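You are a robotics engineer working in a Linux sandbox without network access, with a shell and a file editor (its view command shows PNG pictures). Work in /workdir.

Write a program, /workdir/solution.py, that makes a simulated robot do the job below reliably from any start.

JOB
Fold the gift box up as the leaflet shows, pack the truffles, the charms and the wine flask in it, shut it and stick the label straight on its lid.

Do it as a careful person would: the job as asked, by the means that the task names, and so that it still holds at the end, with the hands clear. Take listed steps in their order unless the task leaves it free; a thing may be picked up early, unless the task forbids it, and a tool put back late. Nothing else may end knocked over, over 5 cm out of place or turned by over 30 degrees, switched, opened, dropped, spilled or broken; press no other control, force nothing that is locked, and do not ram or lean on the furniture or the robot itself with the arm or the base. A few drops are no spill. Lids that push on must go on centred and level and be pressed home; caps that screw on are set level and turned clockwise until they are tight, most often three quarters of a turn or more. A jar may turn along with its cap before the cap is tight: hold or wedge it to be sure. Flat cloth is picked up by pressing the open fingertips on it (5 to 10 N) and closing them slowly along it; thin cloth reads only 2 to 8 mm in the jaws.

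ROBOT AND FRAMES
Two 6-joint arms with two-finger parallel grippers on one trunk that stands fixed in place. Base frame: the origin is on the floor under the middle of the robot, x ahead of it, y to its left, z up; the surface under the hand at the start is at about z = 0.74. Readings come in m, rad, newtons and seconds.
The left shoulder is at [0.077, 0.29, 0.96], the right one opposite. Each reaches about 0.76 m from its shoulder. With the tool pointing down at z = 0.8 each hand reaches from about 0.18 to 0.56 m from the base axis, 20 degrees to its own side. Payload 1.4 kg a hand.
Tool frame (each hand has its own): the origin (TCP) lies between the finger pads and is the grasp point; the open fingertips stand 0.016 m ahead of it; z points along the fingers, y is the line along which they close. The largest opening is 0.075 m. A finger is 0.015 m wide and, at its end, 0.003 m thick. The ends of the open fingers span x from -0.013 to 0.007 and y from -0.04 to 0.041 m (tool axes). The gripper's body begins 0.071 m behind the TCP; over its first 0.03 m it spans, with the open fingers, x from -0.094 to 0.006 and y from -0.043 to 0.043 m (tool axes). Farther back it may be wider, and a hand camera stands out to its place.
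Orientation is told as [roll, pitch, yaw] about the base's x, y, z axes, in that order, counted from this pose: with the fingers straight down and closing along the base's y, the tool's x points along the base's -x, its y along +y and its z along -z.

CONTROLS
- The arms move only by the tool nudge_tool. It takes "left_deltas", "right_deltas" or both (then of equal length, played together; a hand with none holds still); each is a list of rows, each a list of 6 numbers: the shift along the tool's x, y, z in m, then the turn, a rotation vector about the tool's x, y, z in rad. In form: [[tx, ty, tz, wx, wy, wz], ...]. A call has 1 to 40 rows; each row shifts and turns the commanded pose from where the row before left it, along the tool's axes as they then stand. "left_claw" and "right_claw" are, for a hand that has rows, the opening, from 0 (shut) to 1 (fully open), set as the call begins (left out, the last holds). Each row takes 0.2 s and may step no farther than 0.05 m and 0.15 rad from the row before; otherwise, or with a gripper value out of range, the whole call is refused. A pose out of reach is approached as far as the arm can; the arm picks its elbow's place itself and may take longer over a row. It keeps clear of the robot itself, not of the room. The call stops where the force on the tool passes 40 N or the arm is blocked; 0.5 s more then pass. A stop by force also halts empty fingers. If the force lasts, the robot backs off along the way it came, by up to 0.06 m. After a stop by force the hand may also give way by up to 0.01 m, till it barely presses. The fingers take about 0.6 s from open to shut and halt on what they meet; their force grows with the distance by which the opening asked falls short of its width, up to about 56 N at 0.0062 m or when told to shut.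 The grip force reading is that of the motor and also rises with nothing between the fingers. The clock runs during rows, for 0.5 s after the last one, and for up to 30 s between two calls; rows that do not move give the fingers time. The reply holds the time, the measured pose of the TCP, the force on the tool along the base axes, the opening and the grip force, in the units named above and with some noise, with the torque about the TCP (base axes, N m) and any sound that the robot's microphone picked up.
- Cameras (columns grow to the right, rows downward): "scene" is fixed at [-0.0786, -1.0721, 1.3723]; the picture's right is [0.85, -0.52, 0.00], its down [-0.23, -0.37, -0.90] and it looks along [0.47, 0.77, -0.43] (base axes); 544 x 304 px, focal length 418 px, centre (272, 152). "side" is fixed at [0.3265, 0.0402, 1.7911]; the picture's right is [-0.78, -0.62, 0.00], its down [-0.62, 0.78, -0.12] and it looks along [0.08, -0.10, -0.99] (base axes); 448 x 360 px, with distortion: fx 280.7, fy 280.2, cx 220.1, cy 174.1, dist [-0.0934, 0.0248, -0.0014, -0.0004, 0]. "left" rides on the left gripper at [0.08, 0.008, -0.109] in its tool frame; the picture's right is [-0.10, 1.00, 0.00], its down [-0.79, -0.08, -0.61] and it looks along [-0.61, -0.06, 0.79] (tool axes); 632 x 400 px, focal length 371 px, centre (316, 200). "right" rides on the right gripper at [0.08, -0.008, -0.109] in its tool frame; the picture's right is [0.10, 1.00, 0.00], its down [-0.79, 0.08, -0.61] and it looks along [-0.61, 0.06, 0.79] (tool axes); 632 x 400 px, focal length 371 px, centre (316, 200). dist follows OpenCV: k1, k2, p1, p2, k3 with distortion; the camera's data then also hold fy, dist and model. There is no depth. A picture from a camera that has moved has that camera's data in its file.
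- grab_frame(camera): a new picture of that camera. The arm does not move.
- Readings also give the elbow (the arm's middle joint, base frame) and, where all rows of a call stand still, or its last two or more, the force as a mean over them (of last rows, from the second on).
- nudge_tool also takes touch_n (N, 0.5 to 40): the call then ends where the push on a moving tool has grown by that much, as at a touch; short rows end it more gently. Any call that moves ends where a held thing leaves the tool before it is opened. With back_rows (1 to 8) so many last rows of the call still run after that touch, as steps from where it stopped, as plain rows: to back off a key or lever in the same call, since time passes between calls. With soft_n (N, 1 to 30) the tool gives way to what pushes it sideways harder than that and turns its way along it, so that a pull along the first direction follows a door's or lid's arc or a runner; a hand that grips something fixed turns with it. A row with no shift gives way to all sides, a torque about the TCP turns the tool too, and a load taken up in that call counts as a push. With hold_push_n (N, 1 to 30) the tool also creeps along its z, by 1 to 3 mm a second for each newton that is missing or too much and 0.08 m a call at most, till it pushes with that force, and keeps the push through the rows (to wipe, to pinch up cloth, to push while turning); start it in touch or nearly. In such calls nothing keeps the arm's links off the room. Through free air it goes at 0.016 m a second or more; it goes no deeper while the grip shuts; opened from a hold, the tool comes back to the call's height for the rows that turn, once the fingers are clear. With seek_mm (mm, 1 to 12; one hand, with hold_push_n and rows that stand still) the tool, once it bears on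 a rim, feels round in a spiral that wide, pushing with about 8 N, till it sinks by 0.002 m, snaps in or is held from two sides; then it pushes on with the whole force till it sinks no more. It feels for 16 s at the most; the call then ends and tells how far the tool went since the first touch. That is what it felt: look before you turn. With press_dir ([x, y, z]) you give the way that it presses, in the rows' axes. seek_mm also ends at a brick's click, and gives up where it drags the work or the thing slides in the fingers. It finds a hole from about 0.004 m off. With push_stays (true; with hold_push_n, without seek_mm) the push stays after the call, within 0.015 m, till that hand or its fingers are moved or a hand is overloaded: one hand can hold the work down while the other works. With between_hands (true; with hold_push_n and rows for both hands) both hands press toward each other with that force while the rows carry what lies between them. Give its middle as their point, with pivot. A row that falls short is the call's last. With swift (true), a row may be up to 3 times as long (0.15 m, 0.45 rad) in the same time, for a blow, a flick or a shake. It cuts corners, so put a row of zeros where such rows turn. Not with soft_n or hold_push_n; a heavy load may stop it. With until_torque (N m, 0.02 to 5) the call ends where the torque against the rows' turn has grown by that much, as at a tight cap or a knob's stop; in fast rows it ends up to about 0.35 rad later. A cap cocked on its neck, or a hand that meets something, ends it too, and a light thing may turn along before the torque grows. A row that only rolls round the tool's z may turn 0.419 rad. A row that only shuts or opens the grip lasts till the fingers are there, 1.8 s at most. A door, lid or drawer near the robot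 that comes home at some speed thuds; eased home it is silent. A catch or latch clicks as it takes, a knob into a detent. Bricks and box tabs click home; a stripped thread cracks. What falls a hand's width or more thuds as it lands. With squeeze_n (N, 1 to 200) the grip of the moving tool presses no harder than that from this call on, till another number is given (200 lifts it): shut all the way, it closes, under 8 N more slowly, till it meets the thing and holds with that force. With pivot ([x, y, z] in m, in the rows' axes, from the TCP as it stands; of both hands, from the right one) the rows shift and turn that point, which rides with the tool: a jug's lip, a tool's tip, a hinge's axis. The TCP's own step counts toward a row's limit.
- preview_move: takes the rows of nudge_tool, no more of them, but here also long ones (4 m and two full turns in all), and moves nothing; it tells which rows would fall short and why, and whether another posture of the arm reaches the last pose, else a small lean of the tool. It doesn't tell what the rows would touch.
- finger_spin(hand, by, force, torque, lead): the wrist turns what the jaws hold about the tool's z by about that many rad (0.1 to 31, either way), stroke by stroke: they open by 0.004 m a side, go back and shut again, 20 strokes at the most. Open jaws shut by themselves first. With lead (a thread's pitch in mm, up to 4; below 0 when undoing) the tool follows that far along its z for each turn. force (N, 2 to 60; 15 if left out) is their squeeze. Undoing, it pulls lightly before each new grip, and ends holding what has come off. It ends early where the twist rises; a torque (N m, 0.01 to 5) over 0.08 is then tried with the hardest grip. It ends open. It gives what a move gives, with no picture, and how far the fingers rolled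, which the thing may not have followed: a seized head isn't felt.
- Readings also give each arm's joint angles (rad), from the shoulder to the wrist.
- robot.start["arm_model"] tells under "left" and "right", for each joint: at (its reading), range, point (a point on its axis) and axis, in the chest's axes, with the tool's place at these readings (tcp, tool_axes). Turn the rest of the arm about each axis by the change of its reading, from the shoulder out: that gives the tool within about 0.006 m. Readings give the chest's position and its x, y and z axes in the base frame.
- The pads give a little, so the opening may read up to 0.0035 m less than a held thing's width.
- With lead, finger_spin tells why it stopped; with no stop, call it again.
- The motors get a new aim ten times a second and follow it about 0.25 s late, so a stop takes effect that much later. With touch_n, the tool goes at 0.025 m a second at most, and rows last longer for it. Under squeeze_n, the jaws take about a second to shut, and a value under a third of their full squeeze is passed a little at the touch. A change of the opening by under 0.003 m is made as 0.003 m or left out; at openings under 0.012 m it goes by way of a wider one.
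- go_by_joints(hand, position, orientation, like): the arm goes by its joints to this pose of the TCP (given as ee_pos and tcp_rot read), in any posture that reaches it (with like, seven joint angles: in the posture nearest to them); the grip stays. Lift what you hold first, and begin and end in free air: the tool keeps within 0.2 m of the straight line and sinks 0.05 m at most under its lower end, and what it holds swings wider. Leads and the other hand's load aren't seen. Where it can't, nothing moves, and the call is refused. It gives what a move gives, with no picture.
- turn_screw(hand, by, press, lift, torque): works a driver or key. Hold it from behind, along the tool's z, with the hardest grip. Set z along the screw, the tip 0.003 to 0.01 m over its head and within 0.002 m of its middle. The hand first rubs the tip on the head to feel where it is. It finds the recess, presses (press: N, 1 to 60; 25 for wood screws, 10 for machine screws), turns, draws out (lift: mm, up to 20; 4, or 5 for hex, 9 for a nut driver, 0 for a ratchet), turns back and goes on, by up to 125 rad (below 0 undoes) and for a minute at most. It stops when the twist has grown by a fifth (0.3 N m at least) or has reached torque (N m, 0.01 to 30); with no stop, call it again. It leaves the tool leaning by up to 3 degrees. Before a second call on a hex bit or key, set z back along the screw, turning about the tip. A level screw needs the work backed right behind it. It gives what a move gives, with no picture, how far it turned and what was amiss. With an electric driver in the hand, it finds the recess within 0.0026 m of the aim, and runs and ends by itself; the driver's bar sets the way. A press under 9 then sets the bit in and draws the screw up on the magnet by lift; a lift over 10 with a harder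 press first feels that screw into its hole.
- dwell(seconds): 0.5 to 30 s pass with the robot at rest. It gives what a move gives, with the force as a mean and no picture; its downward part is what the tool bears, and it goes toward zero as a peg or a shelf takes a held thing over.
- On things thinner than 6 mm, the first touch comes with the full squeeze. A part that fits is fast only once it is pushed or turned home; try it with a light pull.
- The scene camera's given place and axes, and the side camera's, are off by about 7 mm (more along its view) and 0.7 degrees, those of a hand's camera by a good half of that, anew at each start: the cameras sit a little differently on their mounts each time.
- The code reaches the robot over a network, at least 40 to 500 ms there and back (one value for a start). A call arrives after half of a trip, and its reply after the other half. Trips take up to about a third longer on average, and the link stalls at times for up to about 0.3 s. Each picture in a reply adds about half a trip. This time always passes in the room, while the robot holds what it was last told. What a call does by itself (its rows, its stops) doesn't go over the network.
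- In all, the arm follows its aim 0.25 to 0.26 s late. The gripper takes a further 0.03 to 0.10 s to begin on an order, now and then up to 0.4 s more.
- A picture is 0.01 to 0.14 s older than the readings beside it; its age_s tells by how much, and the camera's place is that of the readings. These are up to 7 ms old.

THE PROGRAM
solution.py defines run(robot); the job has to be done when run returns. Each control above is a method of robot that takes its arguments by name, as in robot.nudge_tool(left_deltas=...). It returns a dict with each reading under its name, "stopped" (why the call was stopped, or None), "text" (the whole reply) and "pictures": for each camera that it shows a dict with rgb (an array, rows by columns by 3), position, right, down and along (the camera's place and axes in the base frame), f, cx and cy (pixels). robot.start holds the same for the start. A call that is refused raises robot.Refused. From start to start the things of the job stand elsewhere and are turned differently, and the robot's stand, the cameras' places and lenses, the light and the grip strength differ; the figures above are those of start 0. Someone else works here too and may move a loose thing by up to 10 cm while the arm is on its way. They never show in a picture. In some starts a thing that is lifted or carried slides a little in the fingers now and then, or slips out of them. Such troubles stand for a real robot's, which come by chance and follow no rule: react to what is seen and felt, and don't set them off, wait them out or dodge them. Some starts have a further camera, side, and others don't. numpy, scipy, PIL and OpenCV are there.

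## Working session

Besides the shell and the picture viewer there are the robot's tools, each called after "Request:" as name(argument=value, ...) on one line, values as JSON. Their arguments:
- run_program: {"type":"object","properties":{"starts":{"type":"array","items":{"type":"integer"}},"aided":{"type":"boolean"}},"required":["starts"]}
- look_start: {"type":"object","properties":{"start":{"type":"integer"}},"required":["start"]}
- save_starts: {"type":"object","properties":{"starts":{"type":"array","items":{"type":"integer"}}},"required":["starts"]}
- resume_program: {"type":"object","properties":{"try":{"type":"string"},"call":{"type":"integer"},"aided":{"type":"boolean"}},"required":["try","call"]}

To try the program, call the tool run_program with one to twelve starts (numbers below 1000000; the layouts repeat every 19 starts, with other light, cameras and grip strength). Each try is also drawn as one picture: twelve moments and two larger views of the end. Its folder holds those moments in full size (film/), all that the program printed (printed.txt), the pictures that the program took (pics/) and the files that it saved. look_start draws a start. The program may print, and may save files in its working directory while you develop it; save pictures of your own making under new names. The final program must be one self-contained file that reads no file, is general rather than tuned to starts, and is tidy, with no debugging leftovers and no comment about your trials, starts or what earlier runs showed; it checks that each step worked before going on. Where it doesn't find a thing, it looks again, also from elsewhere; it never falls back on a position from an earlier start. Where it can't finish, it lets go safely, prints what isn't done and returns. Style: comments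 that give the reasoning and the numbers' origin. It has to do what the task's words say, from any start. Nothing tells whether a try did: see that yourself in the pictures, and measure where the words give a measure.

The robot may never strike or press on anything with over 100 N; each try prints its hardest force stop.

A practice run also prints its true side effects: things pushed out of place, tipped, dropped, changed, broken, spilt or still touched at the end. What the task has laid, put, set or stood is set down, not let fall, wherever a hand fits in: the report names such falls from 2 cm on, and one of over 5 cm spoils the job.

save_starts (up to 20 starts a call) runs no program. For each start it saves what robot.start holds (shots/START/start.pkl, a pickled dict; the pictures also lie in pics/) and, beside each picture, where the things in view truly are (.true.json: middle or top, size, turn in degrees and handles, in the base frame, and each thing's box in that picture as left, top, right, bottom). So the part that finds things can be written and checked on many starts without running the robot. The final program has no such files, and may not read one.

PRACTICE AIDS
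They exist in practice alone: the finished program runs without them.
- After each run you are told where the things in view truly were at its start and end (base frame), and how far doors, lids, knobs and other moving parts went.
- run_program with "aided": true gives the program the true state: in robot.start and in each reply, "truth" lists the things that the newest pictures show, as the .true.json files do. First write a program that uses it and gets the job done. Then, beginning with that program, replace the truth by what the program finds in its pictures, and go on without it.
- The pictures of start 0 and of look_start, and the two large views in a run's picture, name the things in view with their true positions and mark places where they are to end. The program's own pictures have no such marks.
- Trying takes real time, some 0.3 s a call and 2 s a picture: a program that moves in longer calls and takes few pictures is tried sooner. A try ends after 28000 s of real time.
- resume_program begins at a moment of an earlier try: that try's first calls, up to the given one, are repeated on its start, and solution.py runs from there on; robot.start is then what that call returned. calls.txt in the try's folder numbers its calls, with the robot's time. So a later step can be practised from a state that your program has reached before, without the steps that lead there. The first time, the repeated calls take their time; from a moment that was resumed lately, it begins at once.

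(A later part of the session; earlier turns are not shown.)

```bash
cd /workdir; ls; wc -l src/* dev/* tools/*
```

```text
__pycache__
dev
pics
runs
shots
solution.py
src
start0
tools
v
    159 src/a_geom.py
    150 src/b_arm.py
     65 src/x_dev.py
      0 dev/__pycache__
     24 dev/e1.py
     17 dev/e2.py
     16 dev/e3.py
     17 dev/e4.py
     22 dev/e5.py
     22 dev/e6.py
     24 dev/e7.py
     24 dev/e8.py
     18 dev/e9.py
     20 dev/f1.py
     10 dev/f2.py
     25 dev/f3.py
     14 dev/f4.py
     17 dev/f5.py
     21 dev/f6.py
      5 dev/g1.py
     17 dev/g2.py
      4 dev/g3.py
      3 dev/g4.py
      5 dev/g5.py
     33 dev/k0.py
     30 dev/m0.py
     65 dev/m1.py
     16 dev/m2.py
     79 dev/steps.py
      0 tools/__pycache__
     22 tools/cal1.py
     45 tools/cal2.py
     44 tools/cal3.py
     18 tools/cal4.py
     71 tools/chk.py
     38 tools/fit0.py
      1 tools/half.json
     22 tools/kin.py
      2 tools/last.sh
     21 tools/layouts.py
      3 tools/mk.sh
      7 tools/mkstate.py
     17 tools/mont.py
     22 tools/mos.py
     14 tools/rect.py
     25 tools/selfcol.py
     30 tools/tips.py
      7 tools/up.py
   1331 totalwc: dev/__pycache__: Is a directory
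wc: tools/__pycache__: Is a directory
```

```bash
cd /workdir; cat src/a_geom.py src/b_arm.py src/x_dev.py
```

```text
import cv2
import numpy as np
from scipy.ndimage import map_coordinates
from scipy.optimize import least_squares
from scipy.spatial.transform import Rotation

# Lengths are in mm and angles in degrees, unless a name says otherwise.
# The "box frame" has its origin under the middle of the box's floor, X toward
# the lid (away from the robot), Y to the left and Z up from the table.
LEFT, RIGHT = 1, -1
NAME = {LEFT: "left", RIGHT: "right"}
TABLE_Z = 740.0
FINGERS_DOWN = np.diag([-1.0, 1.0, -1.0])
TIP = np.array([0.0, 0.0, 16.0])        # end of the shut fingers, tool frame
OPENING = 75.0


# ---------------------------------------------------------------- rigid motions

def expm(rotvec):
    return cv2.Rodrigues(np.asarray(rotvec, float))[0]


def logm(R):
    return Rotation.from_matrix(R).as_rotvec()


def pose(R=None, p=(0, 0, 0)):
    T = np.eye(4)
    if R is not None:
        T[:3, :3] = R
    T[:3, 3] = p
    return T


def inv(T):
    return pose(T[:3, :3].T, -T[:3, :3].T @ T[:3, 3])


def apply(T, points):
    return np.asarray(points, float) @ T[:3, :3].T + T[:3, 3]


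def turn_z(angle):
    return expm([0, 0, np.radians(angle)])


def planar(x, y, yaw, z=TABLE_Z):
    return pose(turn_z(yaw), (x, y, z))


def yaw_of(T):
    return np.degrees(np.arctan2(T[1, 0], T[0, 0]))


def cosd(a):
    return np.cos(np.radians(a))


def sind(a):
    return np.sin(np.radians(a))


def attitude(yaw, lean_x=0.0, lean_y=0.0):
    """Fingers down and turned by yaw; then the wrist leans toward +X and +Y."""
    return expm(np.radians([-lean_y, lean_x, 0])) @ turn_z(yaw) @ FINGERS_DOWN


class Chain:
    """One arm's kinematics, from the model that the robot gives at the start."""
    JOINTS = [0, 1, 3, 4, 5, 6]         # the third of the seven readings is a dummy

    def __init__(self, model, chest):
        self.at = np.array(model["at"])[self.JOINTS]
        self.range = np.array(model["range"])[self.JOINTS]
        self.points = apply(chest, 1e3 * np.array(model["point"])[self.JOINTS])
        axes = np.array(model["axis"])[self.JOINTS] @ chest[:3, :3].T
        self.axes = axes / np.linalg.norm(axes, axis=1)[:, None]
        R = Rotation.from_matrix(np.array(model["tool_axes"]).T).as_matrix()
        self.tool = chest @ pose(R, 1e3 * np.array(model["tcp"]))

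    def forward(self, q):
        """The tool's pose, the Jacobian and a point on each joint's axis."""
        T, axes, points = np.eye(4), [], []
        for axis, point, angle in zip(self.axes, self.points, q - self.at):
            axes.append(T[:3, :3] @ axis)
            points.append(apply(T, point))
            R = expm(axis * angle)
            T = T @ pose(R, point - R @ point)
        T, axes, points = T @ self.tool, np.array(axes), np.array(points)
        return T, np.vstack([np.cross(axes, T[:3, 3] - points).T, axes.T]), points

    def inverse(self, goal, q):
        """Joint angles for a pose, searched from q, and what is left over in mm."""
        scale = np.array([1, 1, 1, 300, 300, 300.0])
        for _ in range(40):
            T, J, _ = self.forward(q)
            e = scale * np.r_[goal[:3, 3] - T[:3, 3], logm(goal[:3, :3] @ T[:3, :3].T)]
            if np.abs(e).max() < 0.01:
                break
            J = J * scale[:, None]
            step = np.linalg.solve(J.T @ J + 10 * np.eye(6), J.T @ e)
            q = np.clip(q + step * min(1, 0.4 / np.abs(step).max()), *self.range.T)
        return q, np.linalg.norm(e)


# ---------------------------------------------------------------- the box blank

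def _both(half):
    return half + [(x, -y) for x, y in half[::-1]]


def _make_panels():
    """name: (parent, point on the crease, axis that folds it up, flat outline)."""
    panels = {
        "floor": (None, None, None, _both([(-56.5, 93.4), (56.5, 93.4)])),
        "front": ("floor", (-56.5, 0), (0, 1), _both([(-127.5, 90), (-56.5, 90)])),
        "back": ("floor", (56.5, 0), (0, -1), _both([(56.5, 90), (127.5, 90)])),
        "lid": ("back", (127.5, 0), (0, -1), _both([(127.5, 82), (237, 82)])),
        "tuck": ("lid", (237, 0), (0, -1),
                 _both([(237, 77), (278, 77), (289, 74), (297, 66), (300, 55)])),
    }
    ear = [(60, 90), (60, 140.5), (110, 140.5), (123.5, 117), (125.5, 90)]
    wing = [(129, 82), (130.5, 92), (135, 103), (142, 114), (151, 125), (162, 135),
            (175, 144), (208, 144), (230, 82)]
    for s in (LEFT, RIGHT):
        for name, parent, y, outline in (
                ("front ear", "front", 90, [(-x, y) for x, y in ear]),
                ("back ear", "back", 90, ear),
                ("wing", "lid", 82, wing),
                ("outer", "floor", 93.4, [(-58, 93.4), (-58, 164.4), (58, 164.4), (58, 93.4)]),
                ("top", ("outer", s), 164.4, [(-56, 164.4), (-55, 171.2), (55, 171.2), (56, 164.4)]),
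                ("inner", ("top", s), 171.2,
                 [(-55, 171.2), (-51.5, 239.5), (51.5, 239.5), (55, 171.2)])):
            panels[name, s] = (parent, (0, s * y), (s, 0), [(u, s * v) for u, v in outline])
    return panels


PANELS = _make_panels()


def panel_poses(angles):
    """For each panel, the motion from its flat place to its folded one."""
    poses = {}
    for name, (parent, point, axis, _) in PANELS.items():
        if parent is None:
            poses[name] = np.eye(4)
            continue
        R = expm(np.radians(angles.get(name, 0.0)) * np.array([*axis, 0.0]))
        p = np.array([*point, 1.0])
        poses[name] = poses[parent] @ pose(R, p - R @ p)
    return poses


def lowest(R, width=0.0):
    """The corner of the fingertips (11 mm wide, 3 mm thick) that touches down first."""
    corners = np.array([(x, g * (width / 2 + 2.5), 16) for x in (-6, 5.5) for g in (-1, 1)])
    heights = corners @ R[2]
    return corners[heights < heights.min() + 0.3].mean(0)


# ---------------------------------------------------------------- moving the arms

# Joint stiffness in N mm/rad: the motors' gains (from the lag of the readings
# under load), less a quarter for the links' own flex.
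STIFFNESS = 0.75e3 * np.array([300, 330, 400, 17, 14, 10.0])


class Way:
    """A waypoint: the tool's point `point` is at p, and exerts `force` (N) there.

    `step` is the travel per row of 0.2 s on the way to it, `rest` the rows spent there.
    """

    def __init__(self, R, p, point=TIP, force=(0, 0, 0), step=40.0, rest=0):
        self.R, self.p = R, np.array(p, float)
        self.point, self.force = np.array(point, float), np.array(force, float)
        self.step, self.rest = step, rest

    def pose(self):
        return pose(self.R, self.p - self.R @ self.point)

    def within(self, frame):
        R = frame[:3, :3]
        return Way(R @ self.R, apply(frame, self.p), self.point, R @ self.force,
                   self.step, self.rest)

    def rows_from(self, last):
        travel = np.linalg.norm(self.p - apply(last.pose(), self.point))
        turn = np.linalg.norm(logm(last.R.T @ self.R))
        load = np.linalg.norm(self.force - last.force)
        return max(1, int(np.ceil(max(travel / self.step, turn / 0.125, load / 8) - 1e-6)))

    def blend(self, last, t):
        start = apply(last.pose(), self.point)
        return Way(last.R @ expm(t * logm(last.R.T @ self.R)), start + t * (self.p - start),
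                   self.point, last.force + t * (self.force - last.force))


class Arm:
    """One arm: what it was told, what it reads and where it truly is."""

    def __init__(self, side, reply):
        self.side, self.name = side, NAME[side]
        chest = pose(np.array(reply["chest axes"]).T, 1e3 * np.array(reply["chest position"]))
        self.chain = Chain(reply["arm_model"][self.name], chest)
        self.offsets = np.zeros(6)      # true joint angles less the readings
        self.shift = np.zeros(3)        # what is left over near the present work
        self.mount = None               # the hand camera's pose in the tool frame
        self.update(reply)
        self.rebase()

    def update(self, reply):
        R = Rotation.from_euler("xyz", reply[self.name + "_tcp_rot"]).as_matrix()
        self.read = pose(R @ FINGERS_DOWN, 1e3 * np.array(reply[self.name + "_ee_pos"]))
        self.q = np.array(reply[self.name + "_joint angles"])[Chain.JOINTS]
        self.width = 1e3 * reply[self.name + "_width"]
        self.felt = np.array(reply[self.name + "_force"])

    def rebase(self):
        """After a stop the robot counts its rows from where the tool has got to."""
        self.told, self.q_told = self.read, self.q + self.offsets
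        T = self.true()
        self.way = Way(T[:3, :3], apply(T, TIP))

    def true(self):
        T = self.chain.forward(self.q + self.offsets)[0]
        return pose(None, self.shift) @ T @ inv(self.chain.forward(self.q)[0]) @ self.read

    def command(self, way):
        """The pose to ask for: the soft joints must be aimed past a point to push on it."""
        q, _ = self.chain.inverse(pose(None, -self.shift) @ way.pose(), self.q_told)
        self.q_told = q
        wrench = np.r_[way.force, np.cross(way.R @ way.point, way.force)]
        q = q + self.chain.forward(q)[1].T @ wrench / STIFFNESS
        return self.chain.forward(q - self.offsets)[0]


class Rig:
    """Plays lists of waypoints on one arm or both."""

    def __init__(self, robot):
        self.robot = robot
        self.arm = {s: Arm(s, robot.start) for s in NAME}

    def call(self, tool, **arguments):
        reply = getattr(self.robot, tool)(**arguments)
        for arm in self.arm.values():
            arm.update(reply)
        return reply

    def play(self, paths, frame=np.eye(4), opening=None, **options):
        """Moves through paths = {side: [Way, ...]}; tells whether nothing stopped it.

        Two paths run in step, waypoint by waypoint. `opening` = {side: mm} is set first.
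        """
        poses = {s: [self.arm[s].told] for s in paths}
        for k in range(max(map(len, paths.values()))):
            ways = {s: path[k].within(frame) if k < len(path) else self.arm[s].way
                    for s, path in paths.items()}
            n = max(way.rows_from(self.arm[s].way) for s, way in ways.items())
            rest = max(path[k].rest for path in paths.values() if k < len(path))
            for s, way in ways.items():
                arm = self.arm[s]
                poses[s] += [arm.command(way.blend(arm.way, (i + 1) / n)) for i in range(n)]
                poses[s] += [poses[s][-1]] * rest
                arm.way = way
        rows = self._rows(poses)
        for s, width in (opening or {}).items():
            options[NAME[s] + "_claw"] = float(np.clip(width / OPENING, 0, 1))
        for first in range(0, len(rows[next(iter(paths))]), 40):
            deltas = {NAME[s] + "_deltas": rows[s][first:first + 40] for s in paths}
            reply = self.call("nudge_tool", **deltas, **options)
            short = [s for s in paths if NAME[s] + " hand out of reach" in reply["text"]]
            if reply["stopped"] or short:
                for s in paths:
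                    if reply["stopped"] or s in short:
                        self.arm[s].rebase()
                    else:
                        self.arm[s].told = self._after(poses[s][0], rows[s][:first + 40])
                return False
        for s in paths:
            self.arm[s].told = poses[s][-1]
        return True

    @staticmethod
    def _rows(poses):
        """Steps between successive poses, split where one is too long for a row."""
        rows = {s: [] for s in poses}
        for k in range(1, len(next(iter(poses.values())))):
            steps = {s: inv(p[k - 1]) @ p[k] for s, p in poses.items()}
            n = max(1 + int(max(np.linalg.norm(d[:3, 3]) / 49,
                                np.linalg.norm(logm(d[:3, :3])) / 0.148))
                    for d in steps.values())
            for s, d in steps.items():
                turn = logm(d[:3, :3]) / n
                rows[s] += [[*map(float, expm(-turn * i) @ d[:3, 3] / n / 1e3), *map(float, turn)]
                            for i in range(n)]
        return rows

    @staticmethod
    def _after(T, rows):
        for row in rows:
            T = T @ pose(expm(row[3:]), 1e3 * np.array(row[:3]))
        return T

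    def move(self, side, ways, frame=np.eye(4), opening=None, **options):
        opening = None if opening is None else {side: opening}
        return self.play({side: ways}, frame, opening, **options)

import pickle,sys
np.set_printoptions(precision=1,floatmode='fixed',suppress=True,linewidth=170)
LOG=open('dbg.txt','w')
def dbg(*a): print(*a,file=LOG,flush=True)
SHORT={'front wall':('F','front'),'back wall':('B','back'),'lid':('L','lid'),'tuck flap':('T','tuck')}
for s_ in NAME:
    for n_,k_,p_ in(('front ear','fe','front ear'),('back ear','be','back ear'),('outer wall','o','outer'),('wall top','t','top'),('inner wall','i','inner'),('lid wing','w','wing')): SHORT[NAME[s_]+' '+n_]=(NAME[s_][0]+k_,(p_,s_))
def truth_text(tr):
    o=[]
    for t in tr or []:
        n=t['name'][9:]
        if n in SHORT and abs(t['now'])>1.9: o.append('%s=%.0f'%(SHORT[n][0],t['now']))
        if t['name']=='gift box': o.append('box(%.0f %.0f %.0f y%.0f t%.0f)'%(*np.array(t['centre'])*1e3,t['yaw']+90,t['tilt']))
    return ' '.join(sorted(o))
def truth_box(tr):
    T={t['name']:t for t in tr};b=T['gift box'];return planar(b['centre'][0]*1e3,b['centre'][1]*1e3,b['yaw']+90)
class Abort(Exception): pass
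def run(robot):
    try: main(robot)
    except Abort: pass
class Dev(Rig):
    lax=False
    """truth-driven rig for experiments"""
    def __init__(s,robot,f=None,base=19):
        s.base=base
        s.robot=robot;s.truth=robot.start.get('truth');s.ang={}
        if f and f.startswith('cal'):
            st=pickle.load(open('/workdir/v/state%s.pkl'%f[3:],'rb'));r=dict(robot.start);r['arm_model']=st['model'];s.arm={k:Arm(k,r) for k in NAME}
            for k,a in s.arm.items():
                a.offsets=st['off'][a.name];a.mount=pose(st['X'][a.name][:3,:3],st['X'][a.name][:3,3]*1e3);a.rebase();c=st['cmd'][a.name];a.told=pose(c[:3,:3],c[:3,3]*1e3)
        elif f: s.arm=pickle.load(open('/workdir/runs/%s.pkl'%f,'rb'));s.arm={k:s.unp(v) for k,v in s.arm.items()}
        s.B=truth_box(s.truth)
    def unp(s,d):
        a=Arm.__new__(Arm);a.__dict__.update(d);c=Chain.__new__(Chain);c.__dict__.update(d['chain']);a.chain=c;w=Way.__new__(Way);w.__dict__.update(d['way']);a.way=w;return a
    def save(s,name):
        pickle.dump({k:dict(a.__dict__,chain=a.chain.__dict__,way=a.way.__dict__) for k,a in s.arm.items()},open(name+'.pkl','wb'));dbg('SAVED',name,'call',s.base+s.robot._n-1)
    def call(s,tool,**k):
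        r=Rig.call(s,tool,**k) if tool!='grab_frame' else s.robot.grab_frame(**k)
        s.truth=r.get('truth') or s.truth;s.reply=r
        for t in s.truth:
            if t['name'][9:] in SHORT: s.ang[SHORT[t['name'][9:]][0]]=t['now']
        ex=[l for l in r['text'].split('\n') if not l.startswith(('left_','right_','chest','time_s','left joints','right joints','stops so far'))]
        if ex and tool!='grab_frame': dbg('   !!',' '.join(ex)[:230])
        return r
    def snap(s,c='scene'): return s.call('grab_frame',camera=c)['pictures'][c]
    def rebox(s): s.B=truth_box(s.truth)
    def tip(s,k,pt=None): return apply(inv(s.B)@s.arm[k].true(),s.arm[k].way.point if pt is None else pt)
    def go(s,tag,k,ways,opening=None,**o):
        P=k if isinstance(k,dict) else {k:ways if isinstance(ways,list) else [ways]}
        ok=s.play(P,s.B,opening if isinstance(opening,dict) or opening is None else {k:opening},**o)
        if tag is not None: dbg(tag,*['%s %s F%s w%.0f'%('LR'[h<0],s.tip(h),(s.B[:3,:3].T@s.arm[h].felt).round().astype(int),s.arm[h].width) for h in P],truth_text(s.truth))
        if not ok and not s.lax: dbg('ABORT');s.snap();raise Abort
        return ok
    def touch(s,k,R,xy,z0=0,pt=TIP,F=10):
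        """press on a known height and correct the arm's z; k may be a dict side->(R,xy,pt)"""
        D=k if isinstance(k,dict) else {k:(R,xy,pt)}
        for i in range(3):
            s.go(None,{k:[Way(R,(*xy,z0+4),pt,step=12),Way(R,(*xy,z0),pt,(0,0,-F),step=4,rest=2)] for k,(R,xy,pt) in D.items()},None);ok=True
            for k in D:
                a=s.arm[k];T=a.true();low=min(apply(T,(x,g*(a.width/2+y),16))[2] for x in(-6,5.5) for g in(-1,1) for y in(0,2.5))-TABLE_Z
                dz=z0-low-.13*max(a.felt[2],0)
                if a.felt[2]<4: dz+=1;ok=False
                a.shift[2]+=dz;dbg('  touch',k,'dz %.1f Fz %.1f'%(dz,a.felt[2]))
            if ok: break
```

```bash
cd /workdir; cat dev/steps.py dev/g5.py; cat tools/mk.sh tools/last.sh tools/chk.py
```

```text
def lift_front(g,s,N=9,F=21):
    H=attitude(s*50,11,-s*37);hc=lowest(H);hp=(-3,s*12,1.5);w=40;pad=(0,-s*w/2,16);Y=s*48
    R=attitude(-90*s,-4,0)
    g.go('',{-s:[Way(H,(0,-s*70,120),hc),Way(H,(*hp[:2],20),hc)],s:[Way(R,(-136,Y+s*80,150),pad),Way(R,(-136,Y,20),pad)]},None,opening={-s:0,s:w})
    g.touch(-s,H,hp[:2],1.5,hc);g.rebox()
    g.go(None,{s:[Way(R,(-135,Y,15),pad)],-s:[Way(H,hp,hc,force=(0,0,-F))]},None)
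    g.touch(s,R,(-135,Y),0,pad,7)
    g.go('sl',s,[Way(R,(-135,Y,0),pad,(0,0,-4)),Way(R,(-125,Y,0),pad,(3,0,-4),step=4,rest=1)])
    g.go('in',{s:[Way(R,(-127.5,Y,0),pad,(N*k,0,-3)) for k in(.5,.67,.84,1)],-s:[Way(H,hp,hc,force=(-.65*N*k,0,-F)) for k in(.4,.6,.8,1)]},None)
    def at(th,z,lean,N,up=0): return Way(attitude(-90*s,-lean,0),(-56.5-71*cosd(th)+(71*sind(th)-z)*np.tan(np.radians(lean)),Y,z),pad,(N,0,up))
    g.go('up',s,[at(th,71*sind(th),4+th/3,N,min(th/4,2)) for th in(3,6,9,12,15,18,21,24,27)])
    g.go('back',{s:[at(27,33,15,4),at(24,32,16,0),Way(attitude(-90*s,-17,0),(-134,Y,25),pad),Way(attitude(-90*s,-17,0),(-134,Y,4),pad,step=9)],-s:[Way(H,hp,hc,force=(-k,0,-17)) for k in(3,0,0,0)]},None)
    g.touch(s,attitude(-90*s,-17,0),(-133,Y),0,pad,6)
    g.go('in2',{s:[at(4,1,17,k) for k in(1,3,5,6)],-s:[Way(H,hp,hc,force=(-k,0,-17)) for k in(1,2,3,4)]},None)
    g.go('up',s,[at(th,71*sind(th)-4,17,6,2) for th in(8,12,17,22,27)])
    g.go('up',{s:[at(th,71*sind(th)-d,18,n,1) for th,d,n in((33,4,5.5),(40,5,5),(47,8,4),(54,13,3.5),(62,22,3))],-s:[Way(H,hp,hc,force=(-k,0,-17)) for k in(4,3,3,2,2)]},None)
    G=grasp(s,-18);p=(-56.5-28*cosd(72),Y,28*sind(72))
    g.go('fork',{s:[Way(G,p,step=8,rest=1)],-s:[Way(H,hp,hc,force=(0,0,-12))]},None,opening={s:20})
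    g.go('grip',s,[Way(G,p,rest=3)],opening=0)
    g.go('',-s,[Way(H,(10,-s*70,100),hc)])
    if g.ang['F']<50: raise Abort
def grasp(s,lam): return expm([0,np.radians(lam),0])@attitude(-90*s,0,s*25)
def carry(g,s,B):
    g.B=B
    def at(lam,z): return Way(grasp(s,lam),(-56.5+28*sind(lam),s*48,z+28*cosd(lam)),step=15,rest=2)
    g.go('carry',s,[at(-15,3)]);g.go('down',s,[at(-5,0)]);g.snap();g.rebox()
def flip(g,s,top=143):
    H=attitude(s*90,20,-s*40);hc=lowest(H);hp=(112,-s*82,1.5);Y=s*48
    g.go('',-s,[Way(H,(117,-s*130,90),hc),Way(H,(*hp[:2],15),hc)]);g.touch(-s,H,hp[:2],1.5,hc)
    g.go('hold',-s,[Way(H,hp,hc,(0,0,-19))])
    def at(th,Fr=0,Ft=0):
        lam=min(th/3-5,8);u=np.array([-cosd(th),0,sind(th)]);t=np.array([sind(th),0,cosd(th)])
        return Way(grasp(s,lam),np.array([56.5,Y,1])+113*u+27*np.array([sind(lam),0,cosd(lam)]),force=Ft*t-Fr*u,step=12)
    for ths in((5,10,15,20,25,30),(36,42,48,54,60,66),(72,78,84,90,96,102)): g.go('f%d'%ths[-1],s,[at(th,min(th/10,10),3) for th in ths])
    g.go('off',-s,[Way(H,(150,-s*140,70),hc)]);g.go('off',-s,[Way(attitude(s*45,-10,-s*20),(130,-s*270,190),hc)])
    for ths in((110,116,122),(128,134,top)): g.go('f%d'%ths[-1],s,[at(th,10 if th<120 else 7,3) for th in ths])
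    for i in range(2): g.call('dwell',seconds=30)
    g.snap()
    for ths in((130,120,110,100,90),(80,70,60,50,40,30,20,10,0)): g.go('b%d'%ths[-1],s,[at(th,3 if th>60 else 0,-1) for th in ths])
    g.snap()
def over_front(g,s,Y=48):
    def at(lam,F=0): return Way(grasp(s,lam),(-56.5+28*sind(lam),s*Y,1+28*cosd(lam)),force=(0,0,-F),step=10)
    g.go('ov',s,[at(0,4),at(30,5),at(46,5)]);g.go('ov',s,[at(20,5),at(0,10)])
def back_ear(g,h,top=130):
    def at(ph,wall,yaw,lx,ly,gap=4,F=0,r=26):
        T=panel_poses({'back':wall,('back ear',h):ph})['back ear',h];return Way(attitude(h*yaw,lx,h*ly),apply(T,(56.5+r,h*128,-gap)),force=F*T[:3,2],step=8)
    w=at(0,55,10,0,49,16)
    g.go('',h,[Way(w.R,w.p+[0,h*70,70]),w],opening=0)
    for a in((0,70,10,0,49,4,1),(0,90,10,0,49,4,2),(30,90,25,-5,47,4,3),(60,90,42,-12,43,4,2),(90,90,55,-17,40,4,2),(115,88,60,-20,40,4,2),(top,86,60,-22,40,4,2)): g.go('be%d'%a[0] if a[0] in(90,top) else None,h,at(*a))
    g.call('dwell',seconds=20)
    w=at(90,85,55,-17,40,12);g.go('',h,[w,Way(w.R,w.p+[-10,h*70,70],step=20)]);g.snap()
def front_ear(g,h,top=138):
    def at(ph,yaw,lx,ly,gap=4,F=0):
        T=panel_poses({'front':90,('front ear',h):ph})['front ear',h];return Way(attitude(h*yaw,lx,h*ly),apply(T,(-56.5-42,h*126,-gap)),force=F*T[:3,2],step=8)
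    w=at(0,-70,-10,25,15)
    g.go('',h,[Way(w.R,w.p+[0,h*50,90]),w],opening=0)
    for a in((0,-70,-10,25,4,2),(22,-65,-12,25,4,3),(45,-60,-14,25,4,3),(68,-55,-12,27,4,2),(90,-50,-10,30,4,2),(115,-50,-8,33,4,2),(top,-50,-8,38,4,2)): g.go('fe%d'%a[0] if a[0]==top else None,h,at(*a))
    g.call('dwell',seconds=20);w=at(85,-50,-10,30,12);g.go('',h,[at(110,-50,-8,33),w,Way(w.R,w.p+[0,h*50,80],step=20)]);g.snap()
def hold(s,th=0,F=10,Y=48,side=0):
    lam=0;return Way(grasp(s,lam),(56.5-113*cosd(th),s*Y,28+113*sind(th)),force=(0,side,-F),step=15)
def side_raise(g,h,X=-20):
    s=-h
    def at(th,r,ly,F=0,N=0): return Way(attitude(0,0,h*ly),(X,h*(93.4+r*cosd(th)+4*sind(th)),r*sind(th)-4*cosd(th)),force=F*np.array([0,-h*sind(th),cosd(th)])+[0,-h*N,0],step=12)
    R=attitude(0,0,h*35)
    g.go('tilt',{s:[hold(s,22,0)],h:[Way(R,(X,h*255,90))]},None,opening={h:0})
    g.go('under',h,[Way(R,(X,h*252,12)),Way(R,(X,h*222,12),step=8)])
    g.go('lower',{s:[hold(s,11,0),hold(s,0,10)],h:[at(9,130,35,.5,1),at(14,130,35,1,1)]},None)
    for a in((30,128,35,1.5),(45,126,35,1.5),(60,124,32,1.5),(75,122,28,1.5),(90,120,22,2)): g.go('o%d'%a[0],h,at(*a))
def side_roll(g,h,X=-8):
    w=75;tip=(0,-h*(w/2+1.5),16)
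    def at(ps,r,ly,F=0,pt=tip):
        n=np.array([0,-h*sind(ps),cosd(ps)]);return Way(attitude(0,0,h*ly),np.array([X,h*(90+r*cosd(ps)),71+r*sind(ps)])-3*n,pt,F*n,step=10)
    a=at(100,50,20,2);g.go('sh',h,[Way(a.R,a.p+[0,h*2,0],tip)]);g.go('open',h,[Way(a.R,a.p,tip,rest=2)],opening=w)
    for a in((110,50,20,3),(130,50,18,3),(150,50,15,3),(170,50,12,3),(190,52,8,3),(210,54,4,3)): g.go('i%d'%a[0],h,at(*a))
    g.snap()
    R=attitude(0,0,0)
    for wd,z in((55,36),(35,28),(18,22),(0,20)): g.go('p%d'%wd,h,[Way(R,(X,h*(93.4-wd/2+(3 if wd else -3)),z),rest=2)],opening=wd)
    g.snap();g.go('rel',h,[Way(R,(X,h*90,20),rest=2)],opening=40);g.go('',h,[Way(R,(X,h*90,130))]);g.snap()
def main(robot):
    g=Dev(robot,'039_start7/s2',39);s=-1;h=1;g.rebox()
    flip(g,s);g.rebox();g.go('hold',s,hold(s));g.save('s3')
    back_ear(g,1);g.rebox();front_ear(g,1);g.save('s4')
    side_raise(g,h);g.snap();g.save('s6');side_roll(g,h);g.save('s7')
#!/bin/sh
# mk.sh experiment.py  -> solution.py
cd /workdir; cat src/a_geom.py src/b_arm.py src/x_dev.py "$@" > solution.py; python3 -m py_compile solution.py
#!/bin/sh
cd /workdir; d=$(ls -d runs/*|tail -1); echo $d; cut -c1-${1:-200} $d/dbg.txt; ls $d/pics 2>/dev/null | grep png | tr '\n' ' '; grep -v '^truly' $d/printed.txt 2>/dev/null | tail -5
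import sys,pickle;sys.path.insert(0,'/workdir/src')
from a_geom import *
from scipy.spatial import ConvexHull,cKDTree
np.set_printoptions(precision=1,floatmode='fixed',suppress=True,linewidth=170)
_m=pickle.load(open('/workdir/v/state7.pkl','rb'))['model'];CH={s:Chain(_m[NAME[s]],pose(None,(0,0,960))) for s in(1,-1)}
def hullpts(V,step=4):
    V=np.array(V,float);H=ConvexHull(V);o=[]
    for t in V[H.simplices]:
        n=int(max(np.linalg.norm(t-np.roll(t,1,0),axis=1))/step)+1
        o+=[t[0]+(t[1]-t[0])*i/n+(t[2]-t[0])*j/n for i in range(n+1) for j in range(n+1-i)]
    o=np.array(o);return o[np.unique((o/step*1.5).round(),axis=0,return_index=True)[1]]
def boxp(x,y,z): return [(a,b,c) for a in x for b in y for c in z]
SEC=[(16,-6,3),(0,-19,6),(-10,-28,11),(-21,-37,17),(-41,-63,25),(-54,-92,25)]
FING=np.vstack([hullpts([(x,y,z) for z,xs,t in SEC[i:i+2] for x in(xs,5.5) for y in(0,t if x>0 or z>-5 else t*.6)],2.5) for i in range(5)])
BODY=np.vstack([hullpts(boxp((-92,6),(-50,50),(-55,-80)),5),hullpts(boxp((-94,6),(-43,43),(-71,-101)),5),
  hullpts([(-44+30*cosd(a),30*sind(a),z) for a in range(0,360,30) for z in(-80,-200)],6),hullpts(boxp((64,96),(-24,24),(-93,-127)),5),hullpts(boxp((0,70),(-15,15),(-105,-125)),6)])
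def handpts(w): return np.vstack([FING+[0,w/2,0],(FING+[0,w/2,0])*[1,-1,1],BODY])
def armpts(s,T,B):
    q,e=CH[s].inverse(B@T,CH[s].at);P=apply(inv(B),CH[s].forward(q)[2]);return q,e,np.vstack([np.linspace(P[2],P[3],14),np.linspace(P[3],apply(T,(-44,0,-170)),5)])
_t=np.linspace(0,1,8)[:,None];_G=np.arange(56)//8;_X=[60,0,-18,10,33,63,7,56,-104,-42,-42,-52,92,-126,45,42,35,34,20,69,9]
def ctl(s,T):
    """spheres of the controller's self-collision model, T in base frame"""
    x=_X;q,e=CH[s].inverse(T,CH[s].at);_,J,P=CH[s].forward(q);A=J[3:].T;c=apply(T,(-44,0,-170));u=P[4]-apply(T,(-44,0,-166));u/=np.linalg.norm(u);f=P[3]-P[2];f/=np.linalg.norm(f);n=np.cross(f,A[3]);n*=np.sign(n[2])
    S=[(P[2]+n*x[0],P[3]+n*x[1]-f*x[2]),(P[3]-A[3]*x[3],P[3]+A[3]*x[3]),(P[3]+u*x[4],c+u*x[5]),(c-u*x[6],c+u*x[7]),(c,apply(T,(-44,0,x[8]))),(apply(T,(x[9],0,x[11])),apply(T,(x[10],0,x[11]))),(apply(T,(x[12],0,x[13])),)*2]
    return np.vstack([a+(b-a)*_t for a,b in S]),np.repeat(x[14:21],8),e,np.degrees(np.minimum(q-CH[s].range[:,0],CH[s].range[:,1]-q))
def ctld(a,b): return (np.linalg.norm(a[0][:,None]-b[0],axis=2)-a[1][:,None]-b[1]+np.where((_G[:,None]>=5)&(_G>=5),1e3,0)).min()
def shelf(W): return np.hypot(np.maximum(W[:,0]-120,0),np.maximum(W[:,2]-870,0)).min()-48
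def pdist(name,T,P):
    L=apply(inv(T),P);O=np.array(PANELS[name][3],float);A=O[None];D=np.roll(O,-1,0)[None]-A;R=L[:,None,:2]-A
    t=np.clip((R*D).sum(2)/(D*D).sum(2),0,1);d=np.linalg.norm(R-t[...,None]*D,axis=2).min(1)
    c=D[...,0]*R[...,1]-D[...,1]*R[...,0];ins=(c>=0).all(1)|(c<=0).all(1)
    return np.hypot(np.where(ins,0,d),L[:,2]-1)
_pp=panel_poses
def panel_poses(a): return {k:a.get('root',np.eye(4))@v for k,v in _pp(a).items()}
def flipT(th):
    R=expm([0,np.radians(th),0]);p=np.array([56.5,0,1]);return pose(R,p-R@p)
def nm(n): return n if isinstance(n,str) else n[0].replace(' ear','E')+'LR'[n[1]<0]
def tool(R,p,pt=TIP): return pose(R,p)@pose(None,-np.array(pt,float))
def check(ang,hands,B=None,lim=12,skip=18):
    """hands={s:(T,width)}; prints near things. points within `skip` of the tip plane are reported separately"""
    B=planar(340,0,0) if B is None else B;PP=panel_poses(ang);o=[];C={}
    for s,(T,w) in hands.items():
        H=handpts(w);P=apply(T,H);far=H[:,2]<16-skip;q,e,A=armpts(s,T,B);C[s]=(P,A);r=[]
        mg=np.degrees(np.minimum(q-CH[s].range[:,0],CH[s].range[:,1]-q))
        if e>1 or mg.min()<6: r.append('REACH e%.0f j%d:%.0f'%(e,mg.argmin()+1,mg.min()))
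        if P[far,2].min()<lim-4: r.append('table:%.0f'%P[far,2].min())
        sh=shelf(apply(B,P))
        if sh<10: r.append('shelf:%.0f'%sh)
        for n in PANELS:
            d=pdist(n,PP[n],P);da=pdist(n,PP[n],A).min()-38;k=np.where(far,d,99).argmin()
            if d[k]<lim: r.append('%s:%.0f@%d,%d,%d'%(nm(n),d[k],*H[k]))
            elif d.min()<lim/2: r.append('(%s:%.0f)'%(nm(n),d.min()))
            if da<lim: r.append('%s:arm%.0f'%(nm(n),da))
        o.append('LR'[s<0]+' '+' '.join(r))
    if len(C)==2:
        d=cKDTree(C[1][0]).query(C[-1][0])[0].min();d=min(d,cKDTree(C[1][1]).query(C[-1][1])[0].min()-76,*[cKDTree(C[s][0]).query(C[-s][1])[0].min()-38 for s in C]);o.append('hands:%.0f ctl:%.0f'%(d,ctld(*[ctl(s,B@hands[s][0]) for s in C])))
    return ' | '.join(o)
def draw(scenes,out='/workdir/v/a.png',views=((0,0),(90,0),(0,90)),sc=.62,cols=None):
    rows=[]
    for ang,hands in scenes:
        ims=[];PP=panel_poses(ang)
        for az,el in views:
            V=np.array([[sind(az),-cosd(az),0],[-cosd(az)*sind(el),-sind(az)*sind(el),-cosd(el)]]);im=np.full((250,330,3),255,'u1');c=np.array([165,125+95*cosd(el)])
            f=lambda P:(np.asarray(P)@V.T*sc+c).astype('i4')
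            for s,(T,w) in hands.items():
                for u in f(apply(T,handpts(w))[::2]):
                    if 0<=u[0]<330 and 0<=u[1]<250: im[u[1],u[0]]=(200,80,0) if s>0 else(0,150,0)
            for n in PANELS: cv2.polylines(im,[f(apply(PP[n],[(*p,1) for p in PANELS[n][3]]))],True,(0,0,220),1,cv2.LINE_AA)
            ims.append(im)
        rows.append(np.hstack(ims))
    cv2.imwrite(out,np.vstack(rows))
```

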